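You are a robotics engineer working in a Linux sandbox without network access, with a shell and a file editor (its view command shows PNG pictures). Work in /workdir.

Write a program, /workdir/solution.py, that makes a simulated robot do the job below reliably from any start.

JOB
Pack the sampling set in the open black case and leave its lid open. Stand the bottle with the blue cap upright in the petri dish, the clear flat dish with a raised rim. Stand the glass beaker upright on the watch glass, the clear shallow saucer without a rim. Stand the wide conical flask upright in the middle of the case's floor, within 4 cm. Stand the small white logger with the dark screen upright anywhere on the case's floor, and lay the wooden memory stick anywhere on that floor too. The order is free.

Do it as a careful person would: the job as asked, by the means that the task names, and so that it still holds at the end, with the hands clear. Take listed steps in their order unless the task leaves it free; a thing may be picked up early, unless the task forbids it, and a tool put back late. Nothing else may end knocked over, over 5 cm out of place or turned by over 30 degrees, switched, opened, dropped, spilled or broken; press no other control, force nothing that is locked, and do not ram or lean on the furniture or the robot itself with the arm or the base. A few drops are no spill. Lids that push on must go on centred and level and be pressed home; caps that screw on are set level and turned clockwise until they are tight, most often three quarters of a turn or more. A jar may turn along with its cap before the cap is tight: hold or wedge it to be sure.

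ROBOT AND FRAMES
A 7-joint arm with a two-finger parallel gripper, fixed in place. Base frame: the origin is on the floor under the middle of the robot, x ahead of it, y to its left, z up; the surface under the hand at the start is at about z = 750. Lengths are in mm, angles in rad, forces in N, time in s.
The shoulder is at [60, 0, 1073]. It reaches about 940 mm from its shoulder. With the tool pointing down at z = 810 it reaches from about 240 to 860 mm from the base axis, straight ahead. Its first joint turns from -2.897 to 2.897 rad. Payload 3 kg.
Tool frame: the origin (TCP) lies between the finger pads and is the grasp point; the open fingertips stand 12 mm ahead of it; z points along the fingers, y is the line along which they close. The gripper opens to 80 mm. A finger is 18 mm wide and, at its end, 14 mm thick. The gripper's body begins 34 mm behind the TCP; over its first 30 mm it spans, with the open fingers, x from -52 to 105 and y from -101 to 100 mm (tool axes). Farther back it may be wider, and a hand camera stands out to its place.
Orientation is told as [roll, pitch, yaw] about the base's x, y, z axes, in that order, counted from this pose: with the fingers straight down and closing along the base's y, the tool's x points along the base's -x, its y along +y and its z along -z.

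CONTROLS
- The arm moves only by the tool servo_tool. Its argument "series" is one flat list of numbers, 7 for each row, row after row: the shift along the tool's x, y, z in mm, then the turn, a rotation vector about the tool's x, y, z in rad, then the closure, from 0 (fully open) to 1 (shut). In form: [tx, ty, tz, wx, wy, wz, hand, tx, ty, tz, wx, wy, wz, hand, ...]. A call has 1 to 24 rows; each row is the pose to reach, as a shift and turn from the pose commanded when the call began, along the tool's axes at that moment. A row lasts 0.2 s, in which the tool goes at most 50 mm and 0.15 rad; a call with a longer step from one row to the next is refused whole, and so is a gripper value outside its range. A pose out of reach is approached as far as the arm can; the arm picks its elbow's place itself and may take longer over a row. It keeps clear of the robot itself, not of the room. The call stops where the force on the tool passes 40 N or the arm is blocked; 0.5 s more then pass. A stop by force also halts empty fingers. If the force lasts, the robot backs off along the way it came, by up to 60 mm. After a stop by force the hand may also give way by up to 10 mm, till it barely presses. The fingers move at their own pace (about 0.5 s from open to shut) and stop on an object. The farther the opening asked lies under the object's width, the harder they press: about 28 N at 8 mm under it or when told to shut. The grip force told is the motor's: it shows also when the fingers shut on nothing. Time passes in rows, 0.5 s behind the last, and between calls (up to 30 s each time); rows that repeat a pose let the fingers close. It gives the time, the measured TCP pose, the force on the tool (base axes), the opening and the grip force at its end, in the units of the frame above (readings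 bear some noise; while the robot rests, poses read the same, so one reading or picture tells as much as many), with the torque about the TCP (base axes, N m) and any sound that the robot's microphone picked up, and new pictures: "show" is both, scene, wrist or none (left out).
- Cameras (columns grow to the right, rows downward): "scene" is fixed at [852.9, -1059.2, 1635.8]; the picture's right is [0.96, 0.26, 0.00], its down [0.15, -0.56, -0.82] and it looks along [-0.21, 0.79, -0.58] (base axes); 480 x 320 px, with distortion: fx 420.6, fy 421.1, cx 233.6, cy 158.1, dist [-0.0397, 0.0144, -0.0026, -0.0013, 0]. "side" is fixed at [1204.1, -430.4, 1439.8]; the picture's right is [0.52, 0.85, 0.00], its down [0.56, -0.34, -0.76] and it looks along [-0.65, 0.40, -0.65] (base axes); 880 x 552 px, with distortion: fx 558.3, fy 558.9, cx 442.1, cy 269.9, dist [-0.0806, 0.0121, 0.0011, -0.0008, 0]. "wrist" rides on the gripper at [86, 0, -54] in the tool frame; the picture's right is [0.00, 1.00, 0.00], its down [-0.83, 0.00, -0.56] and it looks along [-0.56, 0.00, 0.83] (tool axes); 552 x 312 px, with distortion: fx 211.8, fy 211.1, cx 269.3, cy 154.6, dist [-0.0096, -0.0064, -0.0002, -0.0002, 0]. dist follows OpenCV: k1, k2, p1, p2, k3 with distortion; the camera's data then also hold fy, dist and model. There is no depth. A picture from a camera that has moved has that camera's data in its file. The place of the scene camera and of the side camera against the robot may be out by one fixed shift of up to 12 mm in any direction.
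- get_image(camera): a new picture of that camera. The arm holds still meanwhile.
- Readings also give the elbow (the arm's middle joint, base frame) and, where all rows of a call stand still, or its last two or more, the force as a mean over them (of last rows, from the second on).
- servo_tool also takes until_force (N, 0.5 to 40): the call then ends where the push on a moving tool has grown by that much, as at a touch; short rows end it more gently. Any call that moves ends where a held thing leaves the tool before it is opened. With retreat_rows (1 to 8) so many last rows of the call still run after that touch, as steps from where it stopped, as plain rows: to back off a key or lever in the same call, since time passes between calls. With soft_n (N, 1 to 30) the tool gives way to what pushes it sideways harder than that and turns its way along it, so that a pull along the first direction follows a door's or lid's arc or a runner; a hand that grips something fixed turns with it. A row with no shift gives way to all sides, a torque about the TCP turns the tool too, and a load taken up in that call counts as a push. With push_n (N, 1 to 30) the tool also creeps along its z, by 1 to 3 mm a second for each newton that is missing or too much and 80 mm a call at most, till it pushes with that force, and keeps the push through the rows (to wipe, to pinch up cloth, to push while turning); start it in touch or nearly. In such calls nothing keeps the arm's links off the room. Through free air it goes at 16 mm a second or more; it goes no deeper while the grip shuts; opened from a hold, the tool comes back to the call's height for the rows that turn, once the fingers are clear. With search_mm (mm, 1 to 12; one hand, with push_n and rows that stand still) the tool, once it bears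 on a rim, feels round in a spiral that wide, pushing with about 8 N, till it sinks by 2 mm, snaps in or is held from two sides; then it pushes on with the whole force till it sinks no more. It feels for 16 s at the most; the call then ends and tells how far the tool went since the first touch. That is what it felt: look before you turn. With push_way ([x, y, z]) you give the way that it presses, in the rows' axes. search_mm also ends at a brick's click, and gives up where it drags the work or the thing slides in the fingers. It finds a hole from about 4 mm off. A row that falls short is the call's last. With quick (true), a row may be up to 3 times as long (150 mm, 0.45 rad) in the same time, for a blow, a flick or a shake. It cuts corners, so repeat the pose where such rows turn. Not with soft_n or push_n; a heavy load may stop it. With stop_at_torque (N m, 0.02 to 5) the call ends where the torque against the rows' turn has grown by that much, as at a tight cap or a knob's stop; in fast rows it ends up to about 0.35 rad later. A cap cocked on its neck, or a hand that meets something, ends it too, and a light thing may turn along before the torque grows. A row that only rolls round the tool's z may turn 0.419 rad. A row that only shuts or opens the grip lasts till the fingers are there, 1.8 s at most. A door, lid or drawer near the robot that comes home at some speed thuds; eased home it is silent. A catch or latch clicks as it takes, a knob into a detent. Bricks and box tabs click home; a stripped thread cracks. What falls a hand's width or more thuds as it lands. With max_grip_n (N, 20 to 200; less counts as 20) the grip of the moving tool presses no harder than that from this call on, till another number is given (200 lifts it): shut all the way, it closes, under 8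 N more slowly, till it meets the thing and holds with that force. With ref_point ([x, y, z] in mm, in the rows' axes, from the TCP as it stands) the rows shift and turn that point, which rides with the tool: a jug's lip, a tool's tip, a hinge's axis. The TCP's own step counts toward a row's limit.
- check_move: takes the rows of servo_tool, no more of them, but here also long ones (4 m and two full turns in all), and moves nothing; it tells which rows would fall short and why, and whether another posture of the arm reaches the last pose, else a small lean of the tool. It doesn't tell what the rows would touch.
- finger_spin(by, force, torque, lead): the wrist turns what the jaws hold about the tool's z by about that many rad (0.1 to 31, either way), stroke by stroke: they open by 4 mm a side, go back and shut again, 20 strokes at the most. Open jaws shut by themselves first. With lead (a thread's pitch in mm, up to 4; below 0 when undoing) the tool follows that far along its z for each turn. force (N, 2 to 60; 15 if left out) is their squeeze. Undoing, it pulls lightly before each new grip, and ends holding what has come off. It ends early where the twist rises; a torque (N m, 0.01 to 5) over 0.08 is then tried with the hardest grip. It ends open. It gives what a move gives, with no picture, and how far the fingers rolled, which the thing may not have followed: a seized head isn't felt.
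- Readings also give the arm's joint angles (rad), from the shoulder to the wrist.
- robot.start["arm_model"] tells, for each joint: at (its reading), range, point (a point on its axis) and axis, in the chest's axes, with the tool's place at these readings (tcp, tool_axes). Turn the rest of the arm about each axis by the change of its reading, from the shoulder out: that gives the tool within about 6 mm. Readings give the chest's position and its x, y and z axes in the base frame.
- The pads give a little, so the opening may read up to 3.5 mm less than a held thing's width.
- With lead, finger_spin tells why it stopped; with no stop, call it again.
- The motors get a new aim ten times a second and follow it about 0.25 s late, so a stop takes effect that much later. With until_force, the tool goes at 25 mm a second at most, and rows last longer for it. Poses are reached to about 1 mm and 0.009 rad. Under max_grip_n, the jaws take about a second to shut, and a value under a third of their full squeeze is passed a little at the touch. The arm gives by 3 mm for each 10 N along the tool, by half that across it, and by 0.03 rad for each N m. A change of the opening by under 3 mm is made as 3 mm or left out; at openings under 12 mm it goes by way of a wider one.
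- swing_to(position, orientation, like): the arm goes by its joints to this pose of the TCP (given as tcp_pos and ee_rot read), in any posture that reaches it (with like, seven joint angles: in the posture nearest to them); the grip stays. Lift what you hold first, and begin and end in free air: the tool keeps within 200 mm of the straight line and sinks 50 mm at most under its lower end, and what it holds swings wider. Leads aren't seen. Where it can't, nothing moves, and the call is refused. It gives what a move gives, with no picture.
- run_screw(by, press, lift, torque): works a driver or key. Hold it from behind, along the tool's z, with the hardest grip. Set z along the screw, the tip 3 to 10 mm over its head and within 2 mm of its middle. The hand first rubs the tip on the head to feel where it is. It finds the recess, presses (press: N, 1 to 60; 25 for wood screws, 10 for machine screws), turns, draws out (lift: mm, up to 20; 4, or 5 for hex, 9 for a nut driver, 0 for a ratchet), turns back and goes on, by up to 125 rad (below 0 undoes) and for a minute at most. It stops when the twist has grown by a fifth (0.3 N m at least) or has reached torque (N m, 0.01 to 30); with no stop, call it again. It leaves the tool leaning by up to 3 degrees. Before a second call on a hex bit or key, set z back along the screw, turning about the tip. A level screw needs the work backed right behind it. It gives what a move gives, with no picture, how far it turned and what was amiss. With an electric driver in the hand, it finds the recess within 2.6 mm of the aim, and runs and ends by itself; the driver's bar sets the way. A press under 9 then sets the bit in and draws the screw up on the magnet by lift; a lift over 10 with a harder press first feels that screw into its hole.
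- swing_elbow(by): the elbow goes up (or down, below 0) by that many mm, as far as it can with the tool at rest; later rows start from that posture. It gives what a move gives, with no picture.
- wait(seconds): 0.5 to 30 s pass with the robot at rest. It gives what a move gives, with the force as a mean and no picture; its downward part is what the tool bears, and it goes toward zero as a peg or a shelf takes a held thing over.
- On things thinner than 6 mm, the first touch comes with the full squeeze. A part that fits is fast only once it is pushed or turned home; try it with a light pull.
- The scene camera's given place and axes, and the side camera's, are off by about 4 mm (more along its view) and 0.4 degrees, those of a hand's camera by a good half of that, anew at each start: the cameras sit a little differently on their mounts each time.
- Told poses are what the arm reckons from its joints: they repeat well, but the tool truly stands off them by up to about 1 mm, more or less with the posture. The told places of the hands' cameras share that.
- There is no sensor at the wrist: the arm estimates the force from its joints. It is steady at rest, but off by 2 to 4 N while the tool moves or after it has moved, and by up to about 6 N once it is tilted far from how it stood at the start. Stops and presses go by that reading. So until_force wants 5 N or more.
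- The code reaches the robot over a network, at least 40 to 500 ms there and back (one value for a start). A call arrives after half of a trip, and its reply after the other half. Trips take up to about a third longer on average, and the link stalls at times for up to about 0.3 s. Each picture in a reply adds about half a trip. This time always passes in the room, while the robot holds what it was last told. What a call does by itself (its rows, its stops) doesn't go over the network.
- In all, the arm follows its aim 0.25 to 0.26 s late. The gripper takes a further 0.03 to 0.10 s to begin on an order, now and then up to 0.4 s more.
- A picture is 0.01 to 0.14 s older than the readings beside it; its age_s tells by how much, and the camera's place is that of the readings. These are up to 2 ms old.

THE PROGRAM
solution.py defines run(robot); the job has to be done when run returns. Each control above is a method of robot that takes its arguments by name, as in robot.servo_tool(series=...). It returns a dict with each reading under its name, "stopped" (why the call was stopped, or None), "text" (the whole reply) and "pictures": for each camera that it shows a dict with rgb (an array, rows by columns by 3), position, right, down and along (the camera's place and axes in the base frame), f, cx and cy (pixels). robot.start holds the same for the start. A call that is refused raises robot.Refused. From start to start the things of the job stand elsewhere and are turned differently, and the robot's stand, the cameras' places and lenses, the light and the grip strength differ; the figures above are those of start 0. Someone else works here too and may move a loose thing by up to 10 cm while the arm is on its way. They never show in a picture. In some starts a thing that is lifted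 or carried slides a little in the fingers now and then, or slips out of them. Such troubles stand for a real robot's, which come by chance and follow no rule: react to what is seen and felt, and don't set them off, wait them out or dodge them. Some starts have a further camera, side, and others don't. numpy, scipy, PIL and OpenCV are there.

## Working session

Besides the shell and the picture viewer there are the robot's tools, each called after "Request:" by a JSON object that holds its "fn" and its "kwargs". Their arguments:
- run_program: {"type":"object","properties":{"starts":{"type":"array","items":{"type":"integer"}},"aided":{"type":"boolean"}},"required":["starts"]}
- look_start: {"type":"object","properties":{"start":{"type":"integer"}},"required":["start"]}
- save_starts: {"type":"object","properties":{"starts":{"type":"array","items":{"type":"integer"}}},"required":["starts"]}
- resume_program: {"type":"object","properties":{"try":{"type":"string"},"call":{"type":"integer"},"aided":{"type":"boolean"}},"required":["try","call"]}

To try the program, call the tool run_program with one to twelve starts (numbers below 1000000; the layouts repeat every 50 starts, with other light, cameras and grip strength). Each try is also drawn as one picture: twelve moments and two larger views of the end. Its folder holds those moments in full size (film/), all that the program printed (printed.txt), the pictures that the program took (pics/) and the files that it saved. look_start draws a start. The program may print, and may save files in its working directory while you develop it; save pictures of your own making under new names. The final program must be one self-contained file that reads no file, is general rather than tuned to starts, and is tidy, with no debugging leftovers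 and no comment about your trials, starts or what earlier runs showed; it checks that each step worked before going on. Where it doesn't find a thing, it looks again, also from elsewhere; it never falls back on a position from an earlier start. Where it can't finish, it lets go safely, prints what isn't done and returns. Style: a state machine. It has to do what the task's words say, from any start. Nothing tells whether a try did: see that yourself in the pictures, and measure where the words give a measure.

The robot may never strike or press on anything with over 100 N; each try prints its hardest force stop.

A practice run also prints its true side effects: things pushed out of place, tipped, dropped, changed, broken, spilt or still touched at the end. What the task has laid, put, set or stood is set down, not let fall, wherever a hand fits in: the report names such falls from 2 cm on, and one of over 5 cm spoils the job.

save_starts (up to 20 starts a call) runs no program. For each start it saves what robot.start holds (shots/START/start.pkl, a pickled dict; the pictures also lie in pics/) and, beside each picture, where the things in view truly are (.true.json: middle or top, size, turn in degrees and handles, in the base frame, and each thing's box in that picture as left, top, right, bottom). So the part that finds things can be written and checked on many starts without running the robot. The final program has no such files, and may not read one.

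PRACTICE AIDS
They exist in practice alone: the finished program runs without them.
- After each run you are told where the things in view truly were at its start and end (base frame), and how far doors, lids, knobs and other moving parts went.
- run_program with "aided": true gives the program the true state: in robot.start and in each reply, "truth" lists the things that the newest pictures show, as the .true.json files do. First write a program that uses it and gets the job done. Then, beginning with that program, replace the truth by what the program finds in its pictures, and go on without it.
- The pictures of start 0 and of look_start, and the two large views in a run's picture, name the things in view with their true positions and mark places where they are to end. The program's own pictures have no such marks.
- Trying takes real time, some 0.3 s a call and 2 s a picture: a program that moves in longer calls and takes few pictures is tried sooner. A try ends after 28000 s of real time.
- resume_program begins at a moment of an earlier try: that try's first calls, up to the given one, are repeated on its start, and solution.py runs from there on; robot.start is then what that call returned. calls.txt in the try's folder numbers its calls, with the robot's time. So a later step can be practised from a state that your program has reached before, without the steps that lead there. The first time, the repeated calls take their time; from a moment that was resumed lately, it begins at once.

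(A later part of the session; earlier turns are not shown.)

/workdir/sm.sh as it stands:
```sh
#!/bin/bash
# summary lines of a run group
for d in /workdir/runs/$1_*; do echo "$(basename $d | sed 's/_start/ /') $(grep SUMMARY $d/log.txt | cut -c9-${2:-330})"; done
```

Request:
{"fn": "run_program", "kwargs": {"starts": [241,205,225,229,235,206,216,211,246,247,249,219], "aided": true}}

```text
start 241: the program ran to its end; ended at 379 s after 228 calls; force stops 0; side effects: none; picture: runs/014_start241/film.png
truly, at the start (base frame, mm): wooden memory stick middle [449.0, 710.0, 851.0], turned 98.0 degrees; room logger middle [539.0, 702.0, 884.0], turned -146.0 degrees; water bottle middle [299.0, 267.0, 818.0], turned 91.0 degrees; petri dish middle [746.0, 176.0, 761.0], turned -91.0 degrees; lab beaker middle [358.0, 360.0, 797.0], turned 77.0 degrees; watch glass middle [566.0, 180.0, 759.0], turned -91.0 degrees; conical flask middle [518.0, 42.0, 822.0], turned -147.0 degrees; tool case lid middle [655.0, 108.0, 933.0], turned to 100.0 degrees (shut 0.0, open 100.0); cap middle [299.0, 267.0, 879.0], turned 91.0 degrees; 10 mm spanner middle [706.0, 85.0, 753.0], turned 7.0 degrees; tool case middle [657.0, 246.0, 770.0], turned 179.0 degrees
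truly, at the end (base frame, mm): wooden memory stick middle [611.0, 310.0, 759.0], turned 149.0 degrees; room logger middle [562.0, 311.0, 792.0], turned 59.0 degrees; water bottle middle [747.0, 178.0, 826.0], turned -150.0 degrees; petri dish middle [746.0, 176.0, 761.0], turned -91.0 degrees; lab beaker middle [567.0, 178.0, 811.0], turned 147.0 degrees; watch glass middle [566.0, 180.0, 759.0], turned -91.0 degrees; conical flask middle [657.0, 245.0, 826.0], turned 48.0 degrees; logger key middle [562.0, 311.0, 831.0], slid to -0.0 (shut 0.0, open 2.0); small black box middle [742.0, 300.0, 815.0], turned -89.0 degrees; cap middle [747.0, 178.0, 886.0], turned -150.0 degrees; black box lid middle [760.0, 301.0, 817.0], turned -89.0 degrees; tool case lid middle [655.0, 108.0, 933.0], turned to 100.0 degrees (shut 0.0, open 100.0); tool case middle [657.0, 246.0, 770.0], turned 179.0 degrees; pad dot key middle [628.0, 531.0, 771.0], slid to -0.0 (shut 0.0, open 3.0); pad zero key middle [600.0, 530.0, 771.0], slid to -0.0 (shut 0.0, open 3.0); right key middle [564.0, 529.0, 771.0], slid to -0.0 (shut 0.0, open 3.0)
truly, parts that move: tool case lid turns from 0 (shut) to 100 (open) degrees: 100 at the start, 100 to 100 on the way, 100 at the end; space key slides from 0 (shut) to 3 (open) mm: -0 at the start, -0 to -0 on the way, -0 at the end; second alt key slides from 0 (shut) to 3 (open) mm: -0 at the start, -0 to -0 on the way, -0 at the end; sys key slides from 0 (shut) to 3 (open) mm: -0 at the start, -0 to -0 on the way, -0 at the end; alt key slides from 0 (shut) to 3 (open) mm: -0 at the start, -0 to -0 on the way, -0 at the end; menu key slides from 0 (shut) to 3 (open) mm: -0 at the start, -0 to -0 on the way, -0 at the end; comma key slides from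 0 (shut) to 3 (open) mm: -0 at the start, -0 to -0 on the way, -0 at the end; function twelve key slides from 0 (shut) to 3 (open) mm: -0 at the start, -0 to -0 on the way, -0 at the end
All five things are packed.

start 205: the program ran to its end; ended at 208 s after 118 calls; force stops 0; side effects: none; picture: runs/014_start205/film.png
truly, at the start (base frame, mm): wooden memory stick middle [399.0, 678.0, 851.0], turned 13.0 degrees; tool case top [673.0, 137.0, 754.0], turned 99.0 degrees; room logger middle [627.0, 643.0, 884.0], turned 180.0 degrees; water bottle middle [358.0, 135.0, 818.0], turned -25.0 degrees; petri dish middle [620.0, 38.0, 761.0], turned -171.0 degrees; lab beaker middle [366.0, 281.0, 797.0], turned 2.0 degrees; watch glass middle [592.0, 216.0, 759.0], turned -171.0 degrees; conical flask middle [384.0, -230.0, 822.0], turned 86.0 degrees; tool case lid middle [536.0, 116.0, 933.0], turned to 100.0 degrees (shut 0.0, open 100.0); cap middle [358.0, 135.0, 879.0], turned -25.0 degrees; 10 mm spanner middle [525.0, 62.0, 753.0], turned -76.0 degrees; menu key middle [474.0, 427.0, 771.0], slid to -0.0 (shut 0.0, open 3.0); sys key middle [450.0, 426.0, 771.0], slid to -0.0 (shut 0.0, open 3.0); second ctrl key middle [498.0, 428.0, 771.0], slid to -0.0 (shut 0.0, open 3.0); second alt key middle [426.0, 426.0, 771.0], slid to -0.0 (shut 0.0, open 3.0); tool case middle [673.0, 137.0, 770.0], turned 99.0 degrees
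truly, at the end (base frame, mm): wooden memory stick middle [399.0, 678.0, 851.0], turned 13.0 degrees; tool case top [673.0, 137.0, 754.0], turned 99.0 degrees; room logger middle [733.0, 63.0, 792.0], turned -96.0 degrees; water bottle middle [622.0, 35.0, 826.0], turned -76.0 degrees; petri dish middle [620.0, 38.0, 761.0], turned -171.0 degrees; lab beaker middle [592.0, 216.0, 811.0], turned -35.0 degrees; watch glass middle [593.0, 215.0, 759.0], turned -171.0 degrees; conical flask middle [666.0, 137.0, 826.0], turned 95.0 degrees; logger key middle [733.0, 63.0, 831.0], slid to -0.0 (shut 0.0, open 2.0); black box lid middle [761.0, 211.0, 797.0], turned -86.0 degrees; small black box middle [743.0, 209.0, 796.0], turned -84.0 degrees; cap middle [622.0, 35.0, 886.0], turned -76.0 degrees; tool case lid middle [536.0, 116.0, 933.0], turned to 100.0 degrees (shut 0.0, open 100.0); vial cap middle [850.0, 154.0, 782.0], turned 0.0 degrees; vial cap middle [850.0, 197.0, 782.0], turned 0.0 degrees; vial cap middle [893.0, 154.0, 782.0], turned 0.0 degrees
truly, parts that move: tool case lid turns from 0 (shut) to 100 (open) degrees: 100 at the start, 100 to 100 on the way, 100 at the end; menu key slides from 0 (shut) to 3 (open) mm: -0 at the start, -0 to -0 on the way, -0 at the end; sys key slides from 0 (shut) to 3 (open) mm: -0 at the start, -0 to -0 on the way, -0 at the end; second ctrl key slides from 0 (shut) to 3 (open) mm: -0 at the start, -0 to -0 on the way, -0 at the end; second alt key slides from 0 (shut) to 3 (open) mm: -0 at the start, -0 to -0 on the way, -0 at the end; space key slides from 0 (shut) to 3 (open) mm: -0 at the start, -0 to -0 on the way, -0 at the end; alt key slides from 0 (shut) to 3 (open) mm: -0 at the start, -0 to -0 on the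 way, -0 at the end; letter n key slides from 0 (shut) to 3 (open) mm: -0 at the start, -0 to -0 on the way, -0 at the end
Not done: wooden memory stick

start 225: the program ran to its end; ended at 219 s after 135 calls; force stops 0; side effects: none; picture: runs/014_start225/film.png
truly, at the start (base frame, mm): wooden memory stick middle [466.0, 599.0, 851.0], turned 86.0 degrees; tool case top [691.0, 148.0, 754.0], turned 93.0 degrees; room logger middle [663.0, 672.0, 884.0], turned -12.0 degrees; water bottle middle [447.0, 133.0, 818.0], turned -143.0 degrees; petri dish middle [627.0, 55.0, 761.0], turned -177.0 degrees; lab beaker middle [363.0, 250.0, 797.0], turned -106.0 degrees; watch glass middle [619.0, 235.0, 759.0], turned -177.0 degrees; conical flask middle [542.0, -148.0, 822.0], turned 126.0 degrees; tool case lid middle [553.0, 141.0, 933.0], turned to 100.0 degrees (shut 0.0, open 100.0); cap middle [447.0, 133.0, 879.0], turned -143.0 degrees; small black box middle [744.0, 210.0, 813.0], turned -87.0 degrees; menu key middle [474.0, 427.0, 771.0], slid to -0.0 (shut 0.0, open 3.0); second ctrl key middle [498.0, 428.0, 771.0], slid to -0.0 (shut 0.0, open 3.0); 10 mm spanner middle [535.0, 89.0, 753.0], turned -78.0 degrees; sys key middle [450.0, 426.0, 771.0], slid to -0.0 (shut 0.0, open 3.0); left key middle [526.0, 428.0, 771.0], slid to -0.0 (shut 0.0, open 3.0)
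truly, at the end (base frame, mm): wooden memory stick middle [712.0, 67.0, 759.0], turned 2.0 degrees; tool case top [691.0, 148.0, 754.0], turned 93.0 degrees; room logger middle [778.0, 39.0, 792.0], turned 2.0 degrees; water bottle middle [629.0, 52.0, 826.0], turned 55.0 degrees; petri dish middle [628.0, 55.0, 761.0], turned -177.0 degrees; lab beaker middle [620.0, 233.0, 811.0], turned 152.0 degrees; watch glass middle [619.0, 235.0, 759.0], turned -177.0 degrees; conical flask middle [670.0, 146.0, 826.0], turned -171.0 degrees; black box lid middle [760.0, 210.0, 815.0], turned -87.0 degrees; logger key middle [778.0, 39.0, 831.0], slid to -0.0 (shut 0.0, open 2.0); small black box middle [744.0, 209.0, 813.0], turned -87.0 degrees; cap middle [629.0, 52.0, 886.0], turned 55.0 degrees; tool case lid middle [553.0, 141.0, 933.0], turned to 100.0 degrees (shut 0.0, open 100.0); vial cap middle [850.0, 154.0, 782.0], turned 0.0 degrees; vial cap middle [850.0, 197.0, 782.0], turned 0.0 degrees; vial cap middle [893.0, 154.0, 782.0], turned 0.0 degrees
truly, parts that move: tool case lid turns from 0 (shut) to 100 (open) degrees: 100 at the start, 100 to 100 on the way, 100 at the end; menu key slides from 0 (shut) to 3 (open) mm: -0 at the start, -0 to -0 on the way, -0 at the end; second ctrl key slides from 0 (shut) to 3 (open) mm: -0 at the start, -0 to -0 on the way, -0 at the end; sys key slides from 0 (shut) to 3 (open) mm: -0 at the start, -0 to -0 on the way, -0 at the end; left key slides from 0 (shut) to 3 (open) mm: -0 at the start, -0 to -0 on the way, -0 at the end; second alt key slides from 0 (shut) to 3 (open) mm: -0 at the start, -0 to -0 on the way, -0 at the end; space key slides from 0 (shut) to 3 (open) mm: -0 at the start, -0 to -0 on the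 way, -0 at the end; letter m key slides from 0 (shut) to 3 (open) mm: -0 at the start, -0 to -0 on the way, -0 at the end
All five things are packed.

start 229: the program ran to its end; ended at 236 s after 138 calls; force stops 0; side effects: none; picture: runs/014_start229/film.png
truly, at the start (base frame, mm): wooden memory stick middle [800.0, 131.0, 851.0], turned 4.0 degrees; tool case top [576.0, -310.0, 754.0], turned 38.0 degrees; room logger middle [885.0, 75.0, 884.0], turned 103.0 degrees; water bottle middle [303.0, -228.0, 818.0], turned -3.0 degrees; petri dish middle [463.0, -311.0, 761.0], turned 128.0 degrees; lab beaker middle [411.0, -45.0, 797.0], turned -29.0 degrees; watch glass middle [605.0, -201.0, 759.0], turned 128.0 degrees; conical flask middle [119.0, -359.0, 822.0], turned -112.0 degrees; chromatograph standby key middle [237.0, 319.0, 1163.0], slid to -0.0 (shut 0.0, open 2.0); chromatograph plus key middle [227.0, 329.0, 974.0], slid to -0.0 (shut 0.0, open 2.0); chromatograph cool key middle [218.0, 337.0, 1163.0], slid to -0.0 (shut 0.0, open 2.0); ctrl key middle [465.0, 202.0, 771.0], slid to -0.0 (shut 0.0, open 3.0); shift key middle [478.0, 216.0, 771.0], slid to -0.0 (shut 0.0, open 3.0); caps key middle [495.0, 226.0, 771.0], slid to -0.0 (shut 0.0, open 3.0); fn key middle [482.0, 185.0, 771.0], slid to -0.0 (shut 0.0, open 3.0); backslash key middle [494.0, 201.0, 771.0], slid to -0.0 (shut 0.0, open 3.0)
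truly, at the end (base frame, mm): wooden memory stick middle [552.0, -410.0, 759.0], turned 173.0 degrees; tool case top [576.0, -310.0, 754.0], turned 38.0 degrees; room logger middle [497.0, -390.0, 792.0], turned 128.0 degrees; water bottle middle [463.0, -312.0, 826.0], turned 95.0 degrees; petri dish middle [463.0, -311.0, 761.0], turned 128.0 degrees; lab beaker middle [607.0, -201.0, 811.0], turned 159.0 degrees; watch glass middle [605.0, -201.0, 759.0], turned 128.0 degrees; conical flask middle [567.0, -310.0, 826.0], turned -104.0 degrees; black box lid middle [683.0, -320.0, 817.0], turned -132.0 degrees; small black box middle [669.0, -307.0, 815.0], turned -130.0 degrees; cap middle [463.0, -312.0, 886.0], turned 95.0 degrees; logger key middle [497.0, -390.0, 831.0], slid to -0.0 (shut 0.0, open 2.0); tool case lid middle [491.0, -200.0, 933.0], turned to 100.0 degrees (shut 0.0, open 100.0); vial cap middle [710.0, -421.0, 782.0], turned -45.0 degrees; vial cap middle [740.0, -390.0, 782.0], turned -45.0 degrees; sample vial middle [710.0, -421.0, 768.0], turned -45.0 degrees
truly, parts that move: chromatograph standby key slides from 0 (shut) to 2 (open) mm: -0 at the start, -0 to -0 on the way, -0 at the end; chromatograph plus key slides from 0 (shut) to 2 (open) mm: -0 at the start, -0 to -0 on the way, -0 at the end; chromatograph cool key slides from 0 (shut) to 2 (open) mm: -0 at the start, -0 to -0 on the way, -0 at the end; ctrl key slides from 0 (shut) to 3 (open) mm: -0 at the start, -0 to -0 on the way, -0 at the end; shift key slides from 0 (shut) to 3 (open) mm: -0 at the start, -0 to -0 on the way, -0 at the end; caps key slides from 0 (shut) to 3 (open) mm: -0 at the start, -0 to -0 on the way, -0 at the end; fn key slides from 0 (shut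) to 3 (open) mm: -0 at the start, -0 to -0 on the way, -0 at the end; backslash key slides from 0 (shut) to 3 (open) mm: -0 at the start, -0 to -0 on the way, -0 at the end
All five things are packed.

start 235: the program ran to its end; ended at 232 s after 146 calls; force stops 0; side effects: none; picture: runs/014_start235/film.png
truly, at the start (base frame, mm): wooden memory stick middle [390.0, 725.0, 851.0], turned 90.0 degrees; tool case top [603.0, 221.0, 754.0], turned 171.0 degrees; room logger middle [606.0, 721.0, 884.0], turned 109.0 degrees; water bottle middle [336.0, 155.0, 818.0], turned 65.0 degrees; petri dish middle [681.0, 139.0, 761.0], turned -99.0 degrees; lab beaker middle [311.0, 309.0, 797.0], turned -75.0 degrees; watch glass middle [503.0, 169.0, 759.0], turned -99.0 degrees; conical flask middle [562.0, -26.0, 822.0], turned 161.0 degrees; cap middle [336.0, 155.0, 879.0], turned 65.0 degrees; tool case lid middle [580.0, 85.0, 933.0], turned to 100.0 degrees (shut 0.0, open 100.0); tool case middle [603.0, 221.0, 770.0], turned 171.0 degrees; space key middle [355.0, 524.0, 771.0], slid to -0.0 (shut 0.0, open 3.0); second alt key middle [426.0, 526.0, 771.0], slid to -0.0 (shut 0.0, open 3.0); sys key middle [450.0, 526.0, 771.0], slid to -0.0 (shut 0.0, open 3.0); menu key middle [474.0, 527.0, 771.0], slid to -0.0 (shut 0.0, open 3.0); letter m key middle [390.0, 544.0, 771.0], slid to -0.0 (shut 0.0, open 3.0)
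truly, at the end (base frame, mm): wooden memory stick middle [551.0, 295.0, 759.0], turned 110.0 degrees; tool case top [603.0, 221.0, 754.0], turned 171.0 degrees; room logger middle [676.0, 273.0, 792.0], turned 80.0 degrees; water bottle middle [683.0, 141.0, 826.0], turned 71.0 degrees; petri dish middle [681.0, 139.0, 761.0], turned -99.0 degrees; lab beaker middle [503.0, 171.0, 811.0], turned -85.0 degrees; watch glass middle [503.0, 169.0, 759.0], turned -99.0 degrees; conical flask middle [596.0, 222.0, 826.0], turned -119.0 degrees; logger key middle [676.0, 273.0, 831.0], slid to -0.0 (shut 0.0, open 2.0); small black box middle [747.0, 317.0, 832.0], turned -95.0 degrees; cap middle [683.0, 141.0, 886.0], turned 71.0 degrees; black box lid middle [762.0, 317.0, 834.0], turned -95.0 degrees; tool case lid middle [580.0, 85.0, 933.0], turned to 100.0 degrees (shut 0.0, open 100.0); tool case middle [603.0, 221.0, 770.0], turned 171.0 degrees; pad zero key middle [600.0, 530.0, 771.0], slid to -0.0 (shut 0.0, open 3.0); right key middle [564.0, 529.0, 771.0], slid to -0.0 (shut 0.0, open 3.0)
truly, parts that move: tool case lid turns from 0 (shut) to 100 (open) degrees: 100 at the start, 100 to 100 on the way, 100 at the end; space key slides from 0 (shut) to 3 (open) mm: -0 at the start, -0 to -0 on the way, -0 at the end; second alt key slides from 0 (shut) to 3 (open) mm: -0 at the start, -0 to -0 on the way, -0 at the end; sys key slides from 0 (shut) to 3 (open) mm: -0 at the start, -0 to -0 on the way, -0 at the end; menu key slides from 0 (shut) to 3 (open) mm: -0 at the start, -0 to -0 on the way, -0 at the end; letter m key slides from 0 (shut) to 3 (open) mm: -0 at the start, -0 to -0 on the way, -0 at the end; alt key slides from 0 (shut) to 3 (open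) mm: -0 at the start, -0 to -0 on the way, -0 at the end; fn key slides from 0 (shut) to 3 (open) mm: -0 at the start, -0 to -0 on the way, -0 at the end
All five things are packed.

start 206: the program ran to its end; ended at 230 s after 137 calls; force stops 0; side effects: none; picture: runs/014_start206/film.png
truly, at the start (base frame, mm): wooden memory stick middle [643.0, 560.0, 851.0], turned 177.0 degrees; tool case top [709.0, 34.0, 754.0], turned -104.0 degrees; room logger middle [715.0, 566.0, 884.0], turned -151.0 degrees; water bottle middle [470.0, 118.0, 818.0], turned -102.0 degrees; petri dish middle [797.0, 104.0, 761.0], turned -14.0 degrees; lab beaker middle [406.0, 225.0, 797.0], turned 19.0 degrees; watch glass middle [753.0, -70.0, 759.0], turned -14.0 degrees; conical flask middle [365.0, -109.0, 822.0], turned 171.0 degrees; cap middle [470.0, 118.0, 879.0], turned -102.0 degrees; tool case middle [709.0, 34.0, 770.0], turned -104.0 degrees
truly, at the end (base frame, mm): wooden memory stick middle [628.0, 37.0, 759.0], turned -15.0 degrees; tool case top [709.0, 34.0, 754.0], turned -104.0 degrees; room logger middle [642.0, -34.0, 792.0], turned 61.0 degrees; water bottle middle [796.0, 102.0, 826.0], turned -74.0 degrees; petri dish middle [797.0, 106.0, 761.0], turned -17.0 degrees; lab beaker middle [754.0, -71.0, 811.0], turned 168.0 degrees; watch glass middle [753.0, -70.0, 759.0], turned -14.0 degrees; conical flask middle [706.0, 39.0, 826.0], turned 97.0 degrees; logger key middle [642.0, -34.0, 831.0], slid to -0.0 (shut 0.0, open 2.0); cap middle [796.0, 102.0, 886.0], turned -74.0 degrees; tool case lid middle [843.0, 0.0, 933.0], turned to 100.0 degrees (shut 0.0, open 100.0); tool case middle [709.0, 34.0,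 770.0], turned -104.0 degrees; small black box middle [786.0, 224.0, 814.0], turned -92.0 degrees; black box lid middle [801.0, 223.0, 816.0], turned -91.0 degrees; 10 mm spanner middle [863.0, 46.0, 753.0], turned 79.0 degrees; vial cap middle [900.0, 104.0, 782.0], turned 0.0 degrees
truly, parts that move: space key slides from 0 (shut) to 3 (open) mm: -0 at the start, -0 to -0 on the way, -0 at the end; second alt key slides from 0 (shut) to 3 (open) mm: -0 at the start, -0 to -0 on the way, -0 at the end; chromatograph standby key slides from 0 (shut) to 2 (open) mm: -0 at the start, -0 to -0 on the way, -0 at the end; alt key slides from 0 (shut) to 3 (open) mm: -0 at the start, -0 to -0 on the way, -0 at the end; sys key slides from 0 (shut) to 3 (open) mm: -0 at the start, -0 to -0 on the way, -0 at the end; letter n key slides from 0 (shut) to 3 (open) mm: -0 at the start, -0 to -0 on the way, -0 at the end; letter b key slides from 0 (shut) to 3 (open) mm: -0 at the start, -0 to -0 on the way, -0 at the end; fn key slides from 0 (shut) to 3 (open) mm: -0 at the start, -0 to -0 on the way, -0 at the end
All five things are packed.

start 216: the program ran to its end; ended at 233 s after 140 calls; force stops 0; side effects: wood stick was dropped, not set down; wooden memory stick was let fall 28 cm into its place; picture: runs/014_start216/film.png
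truly, at the start (base frame, mm): wooden memory stick middle [785.0, 152.0, 851.0], turned -96.0 degrees; tool case top [567.0, -220.0, 754.0], turned -41.0 degrees; room logger middle [899.0, 62.0, 884.0], turned -135.0 degrees; water bottle middle [273.0, -235.0, 818.0], turned -147.0 degrees; petri dish middle [544.0, -110.0, 761.0], turned 49.0 degrees; lab beaker middle [464.0, 6.0, 797.0], turned -92.0 degrees; watch glass middle [680.0, -228.0, 759.0], turned 49.0 degrees; conical flask middle [386.0, -484.0, 822.0], turned 12.0 degrees; cap middle [273.0, -235.0, 879.0], turned -147.0 degrees
truly, at the end (base frame, mm): wooden memory stick middle [611.0, -296.0, 759.0], turned -158.0 degrees; tool case top [567.0, -220.0, 754.0], turned -41.0 degrees; room logger middle [476.0, -205.0, 792.0], turned -86.0 degrees; water bottle middle [543.0, -112.0, 826.0], turned 157.0 degrees; petri dish middle [544.0, -110.0, 761.0], turned 49.0 degrees; lab beaker middle [679.0, -228.0, 811.0], turned 5.0 degrees; watch glass middle [680.0, -228.0, 759.0], turned 49.0 degrees; conical flask middle [559.0, -221.0, 826.0], turned 32.0 degrees; tool case lid middle [658.0, -116.0, 933.0], turned to 100.0 degrees (shut 0.0, open 100.0); cap middle [543.0, -112.0, 886.0], turned 157.0 degrees; logger key middle [476.0, -205.0, 831.0], slid to -0.0 (shut 0.0, open 2.0); small black box middle [703.0, -323.0, 796.0], turned -132.0 degrees; tool case middle [567.0, -220.0, 770.0], turned -41.0 degrees; black box lid middle [711.0, -330.0, 802.0], turned -132.0 degrees; 10 mm spanner middle [633.0, -67.0, 753.0], turned 148.0 degrees; pad zero key middle [763.0, -84.0, 771.0], slid to -0.0 (shut 0.0, open 3.0)
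truly, parts that move: tool case lid turns from 0 (shut) to 100 (open) degrees: 100 at the start, 100 to 100 on the way, 100 at the end; space key slides from 0 (shut) to 3 (open) mm: -0 at the start, -0 to -0 on the way, -0 at the end; second alt key slides from 0 (shut) to 3 (open) mm: -0 at the start, -0 to -0 on the way, -0 at the end; sys key slides from 0 (shut) to 3 (open) mm: -0 at the start, -0 to -0 on the way, -0 at the end; alt key slides from 0 (shut) to 3 (open) mm: -0 at the start, -0 to -0 on the way, -0 at the end; logger key slides from 0 (shut) to 2 (open) mm: -0 at the start, -0 to -0 on the way, -0 at the end; monitor screen turns from 0 (shut) to 14 (open) degrees: -0 at the start, -0.1 to -0 on the way, -0.1 at the end; end key slides from 0 (shut) to 3 (open) mm: -0 at the start, -0 to -0 on the way, -0 at the end
All five things are packed.

start 211: the program ran to its end; ended at 305 s after 183 calls; force stops 0; side effects: none; picture: runs/014_start211/film.png
truly, at the start (base frame, mm): wooden memory stick middle [764.0, 171.0, 851.0], turned 114.0 degrees; tool case top [601.0, -274.0, 754.0], turned 45.0 degrees; room logger middle [872.0, 47.0, 884.0], turned -21.0 degrees; water bottle middle [324.0, -177.0, 818.0], turned 35.0 degrees; petri dish middle [489.0, -290.0, 761.0], turned 135.0 degrees; lab beaker middle [459.0, -23.0, 797.0], turned 177.0 degrees; watch glass middle [617.0, -163.0, 759.0], turned 135.0 degrees; conical flask middle [222.0, -392.0, 822.0], turned 99.0 degrees; tool case lid middle [503.0, -177.0, 933.0], turned to 100.0 degrees (shut 0.0, open 100.0); cap middle [324.0, -177.0, 879.0], turned 35.0 degrees; 10 mm spanner middle [453.0, -198.0, 753.0], turned -126.0 degrees; tool case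 middle [601.0, -274.0, 770.0], turned 45.0 degrees
truly, at the end (base frame, mm): wooden memory stick middle [589.0, -376.0, 759.0], turned -165.0 degrees; tool case top [601.0, -274.0, 754.0], turned 45.0 degrees; room logger middle [692.0, -251.0, 792.0], turned 105.0 degrees; water bottle middle [490.0, -292.0, 826.0], turned 139.0 degrees; petri dish middle [489.0, -290.0, 761.0], turned 135.0 degrees; lab beaker middle [618.0, -161.0, 811.0], turned -93.0 degrees; watch glass middle [617.0, -163.0, 759.0], turned 135.0 degrees; conical flask middle [602.0, -273.0, 826.0], turned 99.0 degrees; logger key middle [692.0, -251.0, 831.0], slid to -0.0 (shut 0.0, open 2.0); cap middle [490.0, -292.0, 886.0], turned 139.0 degrees; small black box middle [757.0, -372.0, 791.0], turned -141.0 degrees; tool case lid middle [503.0, -177.0, 933.0], turned to 100.0 degrees (shut 0.0, open 100.0); black box lid middle [761.0, -377.0, 781.0], turned -141.0 degrees; vial cap middle [777.0, -428.0, 782.0], turned -46.0 degrees; tool case middle [601.0, -274.0, 770.0], turned 45.0 degrees; vial cap middle [746.0, -459.0, 782.0], turned -45.0 degrees
truly, parts that move: tool case lid turns from 0 (shut) to 100 (open) degrees: 100 at the start, 100 to 100 on the way, 100 at the end; second alt key slides from 0 (shut) to 3 (open) mm: -0 at the start, -0 to -0 on the way, -0 at the end; space key slides from 0 (shut) to 3 (open) mm: -0 at the start, -0 to -0 on the way, -0 at the end; sys key slides from 0 (shut) to 3 (open) mm: -0 at the start, -0 to -0 on the way, -0 at the end; menu key slides from 0 (shut) to 3 (open) mm: -0 at the start, -0 to -0 on the way, -0 at the end; right key slides from 0 (shut) to 3 (open) mm: -0 at the start, -0 to -0 on the way, -0 at the end;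 pad zero key slides from 0 (shut) to 3 (open) mm: -0 at the start, -0 to -0 on the way, -0 at the end; logger key slides from 0 (shut) to 2 (open) mm: -0 at the start, -0 to -0 on the way, -0 at the end
All five things are packed.

start 246: the program ran to its end; ended at 245 s after 142 calls; force stops 0; side effects: none; picture: runs/014_start246/film.png
truly, at the start (base frame, mm): wooden memory stick middle [514.0, 557.0, 851.0], turned 84.0 degrees; tool case top [675.0, 74.0, 754.0], turned 145.0 degrees; room logger middle [713.0, 622.0, 884.0], turned -12.0 degrees; water bottle middle [382.0, -31.0, 818.0], turned 62.0 degrees; petri dish middle [709.0, -33.0, 761.0], turned -125.0 degrees; lab beaker middle [387.0, 187.0, 797.0], turned 80.0 degrees; watch glass middle [562.0, 70.0, 759.0], turned -125.0 degrees; conical flask middle [548.0, -191.0, 822.0], turned -162.0 degrees; cap middle [382.0, -31.0, 879.0], turned 62.0 degrees; tool case lid middle [595.0, -39.0, 933.0], turned to 100.0 degrees (shut 0.0, open 100.0); 10 mm spanner middle [625.0, -86.0, 753.0], turned -26.0 degrees
truly, at the end (base frame, mm): wooden memory stick middle [660.0, 161.0, 759.0], turned 85.0 degrees; tool case top [675.0, 74.0, 754.0], turned 145.0 degrees; room logger middle [593.0, 150.0, 792.0], turned 55.0 degrees; water bottle middle [711.0, -34.0, 826.0], turned -153.0 degrees; petri dish middle [709.0, -33.0, 761.0], turned -125.0 degrees; lab beaker middle [563.0, 68.0, 811.0], turned 85.0 degrees; watch glass middle [562.0, 70.0, 759.0], turned -125.0 degrees; conical flask middle [679.0, 79.0, 826.0], turned 163.0 degrees; logger key middle [593.0, 150.0, 831.0], slid to -0.0 (shut 0.0, open 2.0); small black box middle [818.0, 194.0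, 814.0], turned -83.0 degrees; black box lid middle [830.0, 195.0, 814.0], turned -83.0 degrees; cap middle [711.0, -34.0, 886.0], turned -153.0 degrees; tool case lid middle [595.0, -39.0, 933.0], turned to 100.0 degrees (shut 0.0, open 100.0); tool case middle [675.0, 74.0, 770.0], turned 145.0 degrees; vial cap middle [900.0, 147.0, 782.0], turned 0.0 degrees; vial cap middle [900.0, 104.0, 782.0], turned 0.0 degrees
truly, parts that move: tool case lid turns from 0 (shut) to 100 (open) degrees: 100 at the start, 100 to 100 on the way, 100 at the end; space key slides from 0 (shut) to 3 (open) mm: -0 at the start, -0 to -0 on the way, -0 at the end; second alt key slides from 0 (shut) to 3 (open) mm: -0 at the start, -0 to -0 on the way, -0 at the end; sys key slides from 0 (shut) to 3 (open) mm: -0 at the start, -0 to -0 on the way, -0 at the end; alt key slides from 0 (shut) to 3 (open) mm: -0 at the start, -0 to -0 on the way, -0 at the end; monitor screen turns from 0 (shut) to 14 (open) degrees: -0 at the start, -0.1 to -0 on the way, -0.1 at the end; prt key slides from 0 (shut) to 3 (open) mm: -0 at the start, -0 to -0 on the way, -0 at the end; scr key slides from 0 (shut) to 3 (open) mm: -0 at the start, -0 to -0 on the way, -0 at the end
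All five things are packed.

start 247: the program ran to its end; ended at 253 s after 152 calls; force stops 0; side effects: none; picture: runs/014_start247/film.png
truly, at the start (base frame, mm): wooden memory stick middle [396.0, 735.0, 851.0], turned -109.0 degrees; tool case top [607.0, 282.0, 754.0], turned 11.0 degrees; room logger middle [608.0, 700.0, 884.0], turned 8.0 degrees; water bottle middle [335.0, 208.0, 818.0], turned 69.0 degrees; petri dish middle [505.0, 331.0, 761.0], turned 101.0 degrees; lab beaker middle [303.0, 333.0, 797.0], turned -85.0 degrees; watch glass middle [682.0, 367.0, 759.0], turned 101.0 degrees; conical flask middle [596.0, 3.0, 822.0], turned -55.0 degrees; cap middle [335.0, 208.0, 879.0], turned 69.0 degrees; tool case lid middle [579.0, 417.0, 933.0], turned to 100.0 degrees (shut 0.0, open 100.0); tool case middle [607.0, 282.0, 770.0], turned 11.0 degrees; 10 mm spanner middle [525.0, 429.0, 753.0], turned -161.0 degrees
truly, at the end (base frame, mm): wooden memory stick middle [637.0, 208.0, 759.0], turned 102.0 degrees; tool case top [607.0, 282.0, 754.0], turned 11.0 degrees; room logger middle [537.0, 219.0, 792.0], turned 162.0 degrees; water bottle middle [504.0, 330.0, 826.0], turned -24.0 degrees; petri dish middle [505.0, 331.0, 761.0], turned 101.0 degrees; lab beaker middle [683.0, 366.0, 811.0], turned 132.0 degrees; watch glass middle [682.0, 367.0, 759.0], turned 101.0 degrees; conical flask middle [607.0, 280.0, 826.0], turned -44.0 degrees; logger key middle [537.0, 219.0, 831.0], slid to -0.0 (shut 0.0, open 2.0); cap middle [504.0, 330.0, 886.0], turned -24.0 degrees; tool case lid middle [579.0, 417.0, 933.0], turned to 100.0 degrees (shut 0.0, open 100.0); tool case middle [607.0, 282.0,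 770.0], turned 11.0 degrees; small black box middle [806.0, 325.0, 793.0], turned -91.0 degrees; vial cap middle [850.0, 254.0, 782.0], turned 1.0 degrees; black box lid middle [813.0, 324.0, 784.0], turned -91.0 degrees; vial cap middle [893.0, 254.0, 782.0], turned 0.0 degrees
truly, parts that move: tool case lid turns from 0 (shut) to 100 (open) degrees: 100 at the start, 100 to 100 on the way, 100 at the end; space key slides from 0 (shut) to 3 (open) mm: -0 at the start, -0 to -0 on the way, -0 at the end; second alt key slides from 0 (shut) to 3 (open) mm: -0 at the start, -0 to -0 on the way, -0 at the end; sys key slides from 0 (shut) to 3 (open) mm: -0 at the start, -0 to -0 on the way, -0 at the end; menu key slides from 0 (shut) to 3 (open) mm: -0 at the start, -0 to -0 on the way, -0 at the end; monitor screen turns from 0 (shut) to 14 (open) degrees: -0 at the start, -0.1 to -0 on the way, -0.1 at the end; logger key slides from 0 (shut) to 2 (open) mm: -0 at the start, -0 to -0 on the way, -0 at the end; prt key slides from 0 (shut) to 3 (open) mm: -0 at the start, -0 to -0 on the way, -0 at the end
All five things are packed.

start 249: the program ran to its end; ended at 223 s after 148 calls; force stops 0; side effects: none; picture: runs/014_start249/film.png
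truly, at the start (base frame, mm): wooden memory stick middle [797.0, 304.0, 851.0], turned -32.0 degrees; tool case top [541.0, -325.0, 754.0], turned 50.0 degrees; room logger middle [933.0, 100.0, 884.0], turned -17.0 degrees; water bottle middle [433.0, -50.0, 818.0], turned 53.0 degrees; petri dish middle [431.0, -351.0, 761.0], turned 140.0 degrees; lab beaker middle [551.0, -9.0, 797.0], turned 115.0 degrees; watch glass middle [546.0, -212.0, 759.0], turned 140.0 degrees; conical flask middle [207.0, -250.0, 822.0], turned 34.0 degrees; tool case lid middle [435.0, -237.0, 933.0], turned to 100.0 degrees (shut 0.0, open 100.0); 10 mm spanner middle [386.0, -263.0, 753.0], turned -120.0 degrees; cap middle [433.0, -50.0, 879.0], turned 53.0 degrees; tool case middle [541.0, -325.0, 770.0], turned 50.0 degrees
truly, at the end (base frame, mm): wooden memory stick middle [607.0, -298.0, 759.0], turned 36.0 degrees; tool case top [541.0, -325.0, 754.0], turned 50.0 degrees; room logger middle [527.0, -418.0, 792.0], turned 171.0 degrees; water bottle middle [431.0, -352.0, 826.0], turned -60.0 degrees; petri dish middle [431.0, -351.0, 761.0], turned 140.0 degrees; lab beaker middle [545.0, -214.0, 811.0], turned 80.0 degrees; watch glass middle [546.0, -212.0, 759.0], turned 140.0 degrees; conical flask middle [541.0, -333.0, 826.0], turned 70.0 degrees; logger key middle [527.0, -418.0, 831.0], slid to -0.0 (shut 0.0, open 2.0); cap middle [431.0, -352.0, 886.0], turned -60.0 degrees; tool case lid middle [435.0, -237.0, 933.0], turned to 100.0 degrees (shut 0.0, open 100.0); black box lid middle [737.0, -253.0, 822.0], turned -144.0 degrees; small black box middle [724.0, -239.0, 819.0], turned -143.0 degrees; vial cap middle [745.0, -386.0, 782.0], turned -45.0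 degrees; tool case middle [541.0, -325.0, 770.0], turned 50.0 degrees; vial cap middle [776.0, -355.0, 782.0], turned -45.0 degrees
truly, parts that move: tool case lid turns from 0 (shut) to 100 (open) degrees: 100 at the start, 100 to 100 on the way, 100 at the end; space key slides from 0 (shut) to 3 (open) mm: -0 at the start, -0 to -0 on the way, -0 at the end; second alt key slides from 0 (shut) to 3 (open) mm: -0 at the start, -0 to -0 on the way, -0 at the end; sys key slides from 0 (shut) to 3 (open) mm: -0 at the start, -0 to -0 on the way, -0 at the end; menu key slides from 0 (shut) to 3 (open) mm: -0 at the start, -0 to -0 on the way, -0 at the end; letter m key slides from 0 (shut) to 3 (open) mm: -0 at the start, -0 to -0 on the way, -0 at the end; logger key slides from 0 (shut) to 2 (open) mm: -0 at the start, -0 to -0 on the way, -0 at the end; monitor screen turns from 0 (shut) to 14 (open) degrees: -0 at the start, -0.3 to -0 on the way, -0.3 at the end
All five things are packed.

start 219: the program ran to its end; ended at 209 s after 135 calls; force stops 0; side effects: none; picture: runs/014_start219/film.png
truly, at the start (base frame, mm): wooden memory stick middle [802.0, 209.0, 851.0], turned -23.0 degrees; tool case top [547.0, -379.0, 754.0], turned 45.0 degrees; room logger middle [962.0, 54.0, 884.0], turned 142.0 degrees; water bottle middle [446.0, -78.0, 818.0], turned 136.0 degrees; petri dish middle [436.0, -395.0, 761.0], turned 135.0 degrees; lab beaker middle [542.0, -41.0, 797.0], turned -34.0 degrees; watch glass middle [563.0, -267.0, 759.0], turned 135.0 degrees; conical flask middle [306.0, -462.0, 822.0], turned 60.0 degrees; cap middle [446.0, -78.0, 879.0], turned 136.0 degrees; tool case lid middle [450.0,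 -281.0, 933.0], turned to 100.0 degrees (shut 0.0, open 100.0); 10 mm spanner middle [399.0, -303.0, 753.0], turned -125.0 degrees
truly, at the end (base frame, mm): wooden memory stick middle [537.0, -480.0, 759.0], turned -30.0 degrees; tool case top [547.0, -379.0, 754.0], turned 45.0 degrees; room logger middle [638.0, -354.0, 792.0], turned -120.0 degrees; water bottle middle [438.0, -395.0, 826.0], turned 32.0 degrees; petri dish middle [436.0, -395.0, 761.0], turned 135.0 degrees; lab beaker middle [564.0, -265.0, 811.0], turned -104.0 degrees; watch glass middle [563.0, -267.0, 759.0], turned 135.0 degrees; conical flask middle [548.0, -377.0, 826.0], turned 90.0 degrees; logger key middle [638.0, -354.0, 831.0], slid to -0.0 (shut 0.0, open 2.0); cap middle [438.0, -395.0, 886.0], turned 32.0 degrees; tool case lid middle [450.0, -281.0, 933.0], turned to 100.0 degrees (shut 0.0, open 100.0); tool case middle [547.0, -379.0, 770.0], turned 45.0 degrees; black box lid middle [775.0, -308.0, 815.0], turned -136.0 degrees; vial cap middle [781.0, -421.0, 782.0], turned -45.0 degrees; small black box middle [763.0, -295.0, 813.0], turned -138.0 degrees; sample vial middle [781.0, -421.0, 768.0], turned -45.0 degrees
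truly, parts that move: tool case lid turns from 0 (shut) to 100 (open) degrees: 100 at the start, 100 to 100 on the way, 100 at the end; space key slides from 0 (shut) to 3 (open) mm: -0 at the start, -0 to -0 on the way, -0 at the end; second alt key slides from 0 (shut) to 3 (open) mm: -0 at the start, -0 to -0 on the way, -0 at the end; sys key slides from 0 (shut) to 3 (open) mm: -0 at the start, -0 to -0 on the way, -0 at the end; menu key slides from 0 (shut) to 3 (open) mm: -0 at the start, -0 to -0 on the way, -0 at the end; letter m key slides from 0 (shut) to 3 (open) mm: -0 at the start, -0 to -0 on the way, -0 at the end; logger key slides from 0 (shut) to 2 (open) mm: -0 at the start, -0 to -0 on the way, -0 at the end; prt key slides from 0 (shut) to 3 (open) mm: -0 at the start, -0 to -0 on the way, -0 at the end
All five things are packed.
```

```bash
cd /workdir && ./sm.sh 014 700; echo; grep -A16 "^grasp stick" runs/014_start216/log.txt | cut -c1-170 | head -22; grep "plan wood" runs/014_start216/log.txt; python dbg.py 014_start205 choose "wooden memory stick" 0 2>&1 | tail -30
```

```text
014 205 woo!BAD(z846,t0) log bea1 bot4 fla7 429s calls119 noplan wooden; moved lab beaker 52 t0 @approach beaker; relocate beaker; start_over stick
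014 206 woo log bea1 bot4 fla6 454s calls138 moved lab beaker 49 t0 @approach beaker; moved lab beaker 16 t0 @approach beaker; relocate beaker; moved lab beaker 29 t0 @relocate beaker; moved black box lid 4 t90 @set_down bottle; moved small black box 4 t88 @set_down bottle; moved black box lid 5 t90 @set_down bottle; moved small black box 5 t88 @set_down bottle
014 211 woo log bea2 bot2 fla1 653s calls183 slide@try_hold logger [ -2.3   0.9 -16.1] true[ -2.3   0.  -20. ]; release logger; relocate logger; refused; retry bottle; turn_back bottle; relocate bottle
014 216 woo log bea1 bot2 fla8 457s calls141 stop@carry stick:the held thing left the tool; the commanded pose is now the ; recover stick; moved wooden memory stick 14 t180 @recover stick; relocate stick
014 219 woo log bea2 bot2 fla2 429s calls136 
014 225 woo log bea2 bot3 fla21 447s calls136 
014 229 woo log bea2 bot1 fla9 498s calls139 moved lab beaker 67 t0 @approach beaker; moved lab beaker 14 t0 @approach beaker; relocate beaker
014 235 woo log bea2 bot3 fla7 483s calls147 
014 241 woo log bea2 bot2 fla1 715s calls229 relocate flask; relocate flask; relocate flask; relocate flask; relocate flask; relocate flask; relocate flask; start_over flask; relocate flask; relocate flask
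014 246 woo log bea2 bot2 fla6 488s calls143 
014 247 woo log bea1 bot1 fla2 497s calls153 moved wooden memory stick 30 t0 @approach stick; relocate stick
014 249 woo log bea2 bot1 fla8 475s calls149 noplan wooden; slide@try_hold bottle [ -0.5  -2.  -19.4] true[ -0.5  -1.1 -19. ]; release bottle; relocate bottle

grasp stick
    35 servo 72 [784.5, 152.7, 859.5] [-1.0, 0.3, 1.8] 80.1 0.0  
    36 servo 74 [784.4, 152.7, 859.4] [-0.9, 0.5, 1.9] 63.0 36.9  
    37 servo 75 [784.4, 152.8, 884.9] [-1.4, 1.1, 1.3] 63.0 36.4  
try_hold stick
    38 pic [785.0, 152.0, 877.0] [871.0, 883.0] -96.0 1
  slide [0. 0. 0.] true [ 0.5 -0.   0. ] 1
carry stick
    39 swing 77 [784.6, 152.0, 1055.1] [-0.2, 0.2, 1.0] 63.0 36.6  
    40 swing 79 [608.1, -158.1, 1119.3] [-0.9, 0.9, 1.7] 63.0 36.5  
    41 swing 80 [572.6, -238.2, 1005.0] [-2.6, -1.6, 0.5] 52.8 0.1 the held thing left the tool; the commanded pose is now the measured one ['heard: thud']
recover stick
    42 servo 81 [574.0, -234.4, 1005.8] [-2.0, 0.4, 1.4] 80.1 0.1  
  MOVED wooden memory stick [ 621. -291.  767.] [ 611. -296.  759.] 180
relocate stick
    43 swing 84 [549.3, -206.5, 983.8] [-0.5, 0.4, 2.1] 80.1 0.0  
    44 swing 86 [562.6, -213.3, 976.7] [-0.2, 1.3, 1.3] 80.1 0.1  
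  plan wooden memory stick w64 tilt0 n3 1s
{'bottle': array([356.69, 134.72, 750.  ,   0.  ]), 'beaker': array([365.61, 281.43, 750.  ,   0.  ]), 'flask': array([ 383.32, -229.36,  750.  ,    0.  ]), 'logger': array([627.81, 643.09, 846.  ,  -3.14]), 'wooden memory stick': array([397.95, 677.2 , 846.  ,   0.22]), 'white memory stick': array([424.04, 667.98, 846.  ,   0.35]), 'black box': array([749.36, 211.55, 752.49,  -1.5 ]), 'watch glass': array([592.04, 215.19, 754.  ,   0.  ]), 'petri dish': array([620.93,  36.69, 754.  ,   0.  ])}
w64/78 t-48: hand 1 post 1 entries 0 | ways 0 entries 0
w64/78 t-36: hand 1 post 1 entries 3 | ways 0 entries 0
w64/78 t-24: hand 1 post 1 entries 0 | ways 8 entries 8
w64/78 t-12: hand 1 post 1 entries 3 | ways 0 entries 0
w64/78 t12: hand 1 post 0
w64/78 t24: hand 1 post 1 entries 0 | ways 6 entries 6
w64/78 t36: hand 1 post 1 entries 3 | ways 0 entries 0
w64/78 t48: hand 1 post 1 entries 3 | ways 0 entries 0
```

```bash
cd /workdir && grep -m1 -A40 "^choose bottle" runs/014_start241/log.txt | grep -A22 "plan flask" | cut -c1-200; echo ....; grep -E "^  box" runs/014_start206/log.txt | cut -c1-200;  grep -A14 "^aim bottle" runs/014_start206/log.txt | cut -c1-200; echo ....; grep -m1 -A22 "^carry bottle" runs/014_start211/log.txt | cut -c1-200; grep "plan bottle" runs/014_start2{06,11}/log.txt
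```

```text
  plan flask w35 tilt-45 n4 3s
approach flask
    108 swing 176 [664.0, 243.6, 1044.7] [2.4, 0.7, -0.1] 76.6 0.0  
    109 swing 179 [480.6, 185.3, 1159.4] [-0.6, 1.3, -1.3] 76.6 0.1  
    110 swing 182 [516.5, -4.3, 1091.9] [-0.3, -1.5, -1.4] 76.6 0.1  
    111 swing 183 [516.9, -4.2, 921.5] [-2.0, -1.6, -1.8] 76.6 0.0  
    112 pic [518.0, 42.0, 822.0] [750.0, 895.0] -147.0 0
  confirm flask False 0.37 shift 7.4 single e[-0.6  7.1] z0 now e[-1.3 -0.3] z0 
relocate flask
    113 swing 184 [516.1, -4.4, 981.2] [-1.1, 0.0, -2.6] 76.6 0.1  
    114 swing 188 [503.7, -64.3, 989.8] [-1.5, 0.6, -1.4] 76.6 0.0  
    115 swing 190 [458.0, 46.9, 971.0] [-0.2, -1.2, -2.0] 76.6 0.1  
    116 pic [518.0, 42.0, 822.0] [750.0, 895.0] -147.0 0
    117 swing 192 [467.6, -45.4, 951.8] [-0.7, 0.5, -2.5] 76.6 0.0  
    118 pic [518.0, 42.0, 822.0] [750.0, 895.0] -147.0 0
  search flask 2 0.62 e[-1.3  0.3] z0 0.2s
choose flask
  plan flask w35 tilt-45 n3 3s
approach flask
    119 swing 197 [510.8, -44.7, 1001.9] [0.3, 0.2, -1.9] 76.6 0.1  
    120 swing 200 [516.8, -3.6, 982.1] [-1.9, -0.9, 0.4] 76.6 0.2  
    121 swing 201 [516.9, -3.8, 921.4] [-0.7, -0.5, -1.1] 76.6 0.1  
    122 pic [518.0, 42.0, 822.0] [750.0, 895.0] -147.0 0
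  confirm flask False 0.49 shift 8.4 single e[-0.7  8.6] z0 now e[-1.3  0.3] z0 
relocate flask
    123 swing 202 [516.7, -3.5, 982.0] [-1.0, -1.3, -1.3] 76.6 0.0  
    124 swing 206 [503.5, -66.5, 988.7] [0.0, 0.2, -1.3] 76.6 0.1  
    125 swing 208 [458.2, 47.0, 970.9] [-0.2, 0.6, -1.5] 76.6 0.0  
    126 pic [518.0, 42.0, 822.0] [750.0, 895.0] -147.0 0
    127 swing 210 [468.0, -45.1, 952.1] [0.9, -0.7, -1.7] 76.6 0.0  
    128 pic [518.0, 42.0, 822.0] [750.0, 895.0] -147.0 0
  search flask 2 0.63 e[-1.5  0.5] z0 0.2s
choose flask
  plan flask w35 tilt-45 n3 3s
approach flask
    129 swing 215 [511.9, -44.0, 1002.4] [0.0, -0.9, 0.5] 76.6 0.1  
    130 swing 218 [516.7, -3.4, 981.7] [-0.3, -1.5, -0.9] 76.6 0.0  
    131 swing 219 [516.8, -3.9, 921.2] [-1.5, 1.8, -1.9] 76.6 0.1  
    132 pic [518.0, 42.0, 822.0] [750.0, 895.0] -147.0 0
  confirm flask False 0.55 shift 11.6 single e[-0.8 12.1] z0 now e[-1.5  0.5] z0 
....
  box 0.87 [800.9 215.3 813.3] [([785.0, 215.0, 816.0], -93.0, 88), ([801.0, 214.0, 818.0], -92.0, 90)]
aim bottle
    108 pic [783.0, 100.0, 897.0] [829.0, 966.0] -71.0 0
  slide [-0.  0. -0.] true [ 1.2 -1.6 -1. ] 0
set_down bottle
    109 servo 187 [795.3, 98.5, 905.4] [-1.7, 0.1, -5.0] 46.2 41.3  
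  MOVED black box lid [801. 214. 818.] [801. 218. 817.] 90
  MOVED small black box [785. 215. 816.] [785. 219. 815.] 88
    110 servo 189 [795.7, 98.8, 893.7] [-1.2, 0.5, -3.0] 46.2 41.5 stopped in row 8: the force on the tool changed by as much as was asked; the commanded pose now lies 
    111 servo 190 [795.8, 98.8, 893.8] [-1.2, 0.3, -0.6] 76.2 0.1  
  MOVED black box lid [801. 218. 817.] [801. 223. 816.] 90
  MOVED small black box [785. 219. 815.] [786. 224. 814.] 88
    112 servo 192 [784.1, 100.8, 957.3] [-1.1, -1.1, -2.3] 76.2 0.0  
check bottle
    113 pic [796.0, 102.0, 826.0] [758.0, 894.0] -74.0 0
  confirm bottle True 0.61 shift 4.2 single e[-1.3  0.6] z0 now e[-1.3  0.6] z0 
....
carry bottle
    120 swing 209 [323.5, -177.0, 965.1] [0.5, -0.3, -3.7] 45.8 28.2  
    121 swing 210 [315.2, -231.9, 917.2] [0.1, 1.8, -4.4] 45.8 28.1  
REFUSED swing_to it found no way there; nothing moved
    122 servo 212 [294.3, -281.7, 925.1] [1.1, 0.0, -3.6] 45.8 27.9  
retry bottle
carry bottle
turn_back bottle
carry bottle
    123 swing 214 [327.5, -223.8, 970.9] [-0.5, 0.7, -4.1] 45.8 28.0  
    124 swing 216 [333.1, -186.8, 951.8] [0.2, 1.0, -3.0] 45.8 27.8  
aim bottle
    125 pic [334.0, -187.0, 890.0] [821.0, 959.0] 34.0 1
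  slide [-0.  0.  0.] true [ 1.   0.3 -1. ] 1
set_down bottle
    126 servo 219 [322.6, -177.7, 898.4] [-0.9, 0.2, -1.7] 45.8 27.9  
    127 servo 222 [323.3, -177.8, 879.9] [0.2, 0.6, -2.7] 45.8 28.7 stopped in row 13: the force on the tool changed by as much as was asked; the commanded pose now lie 
    128 servo 223 [323.4, -177.8, 879.9] [0.1, 1.1, 1.4] 75.6 0.1  
    129 servo 225 [291.6, -169.0, 936.7] [0.4, 0.9, 1.2] 75.6 0.1  
check bottle
    130 pic [324.0, -178.0, 818.0] [750.0, 886.0] 34.0 0
  confirm bottle True 0.38 shift 1.9 single e[0.8 0.2] z0 now e[0.8 0.2] z0 
relocate bottle
runs/014_start206/log.txt:  plan bottle w47 tilt-10 n2 2s
runs/014_start211/log.txt:  plan bottle w47 tilt-30 n4 3s
runs/014_start211/log.txt:  plan bottle w47 tilt-30 n2 2s
```

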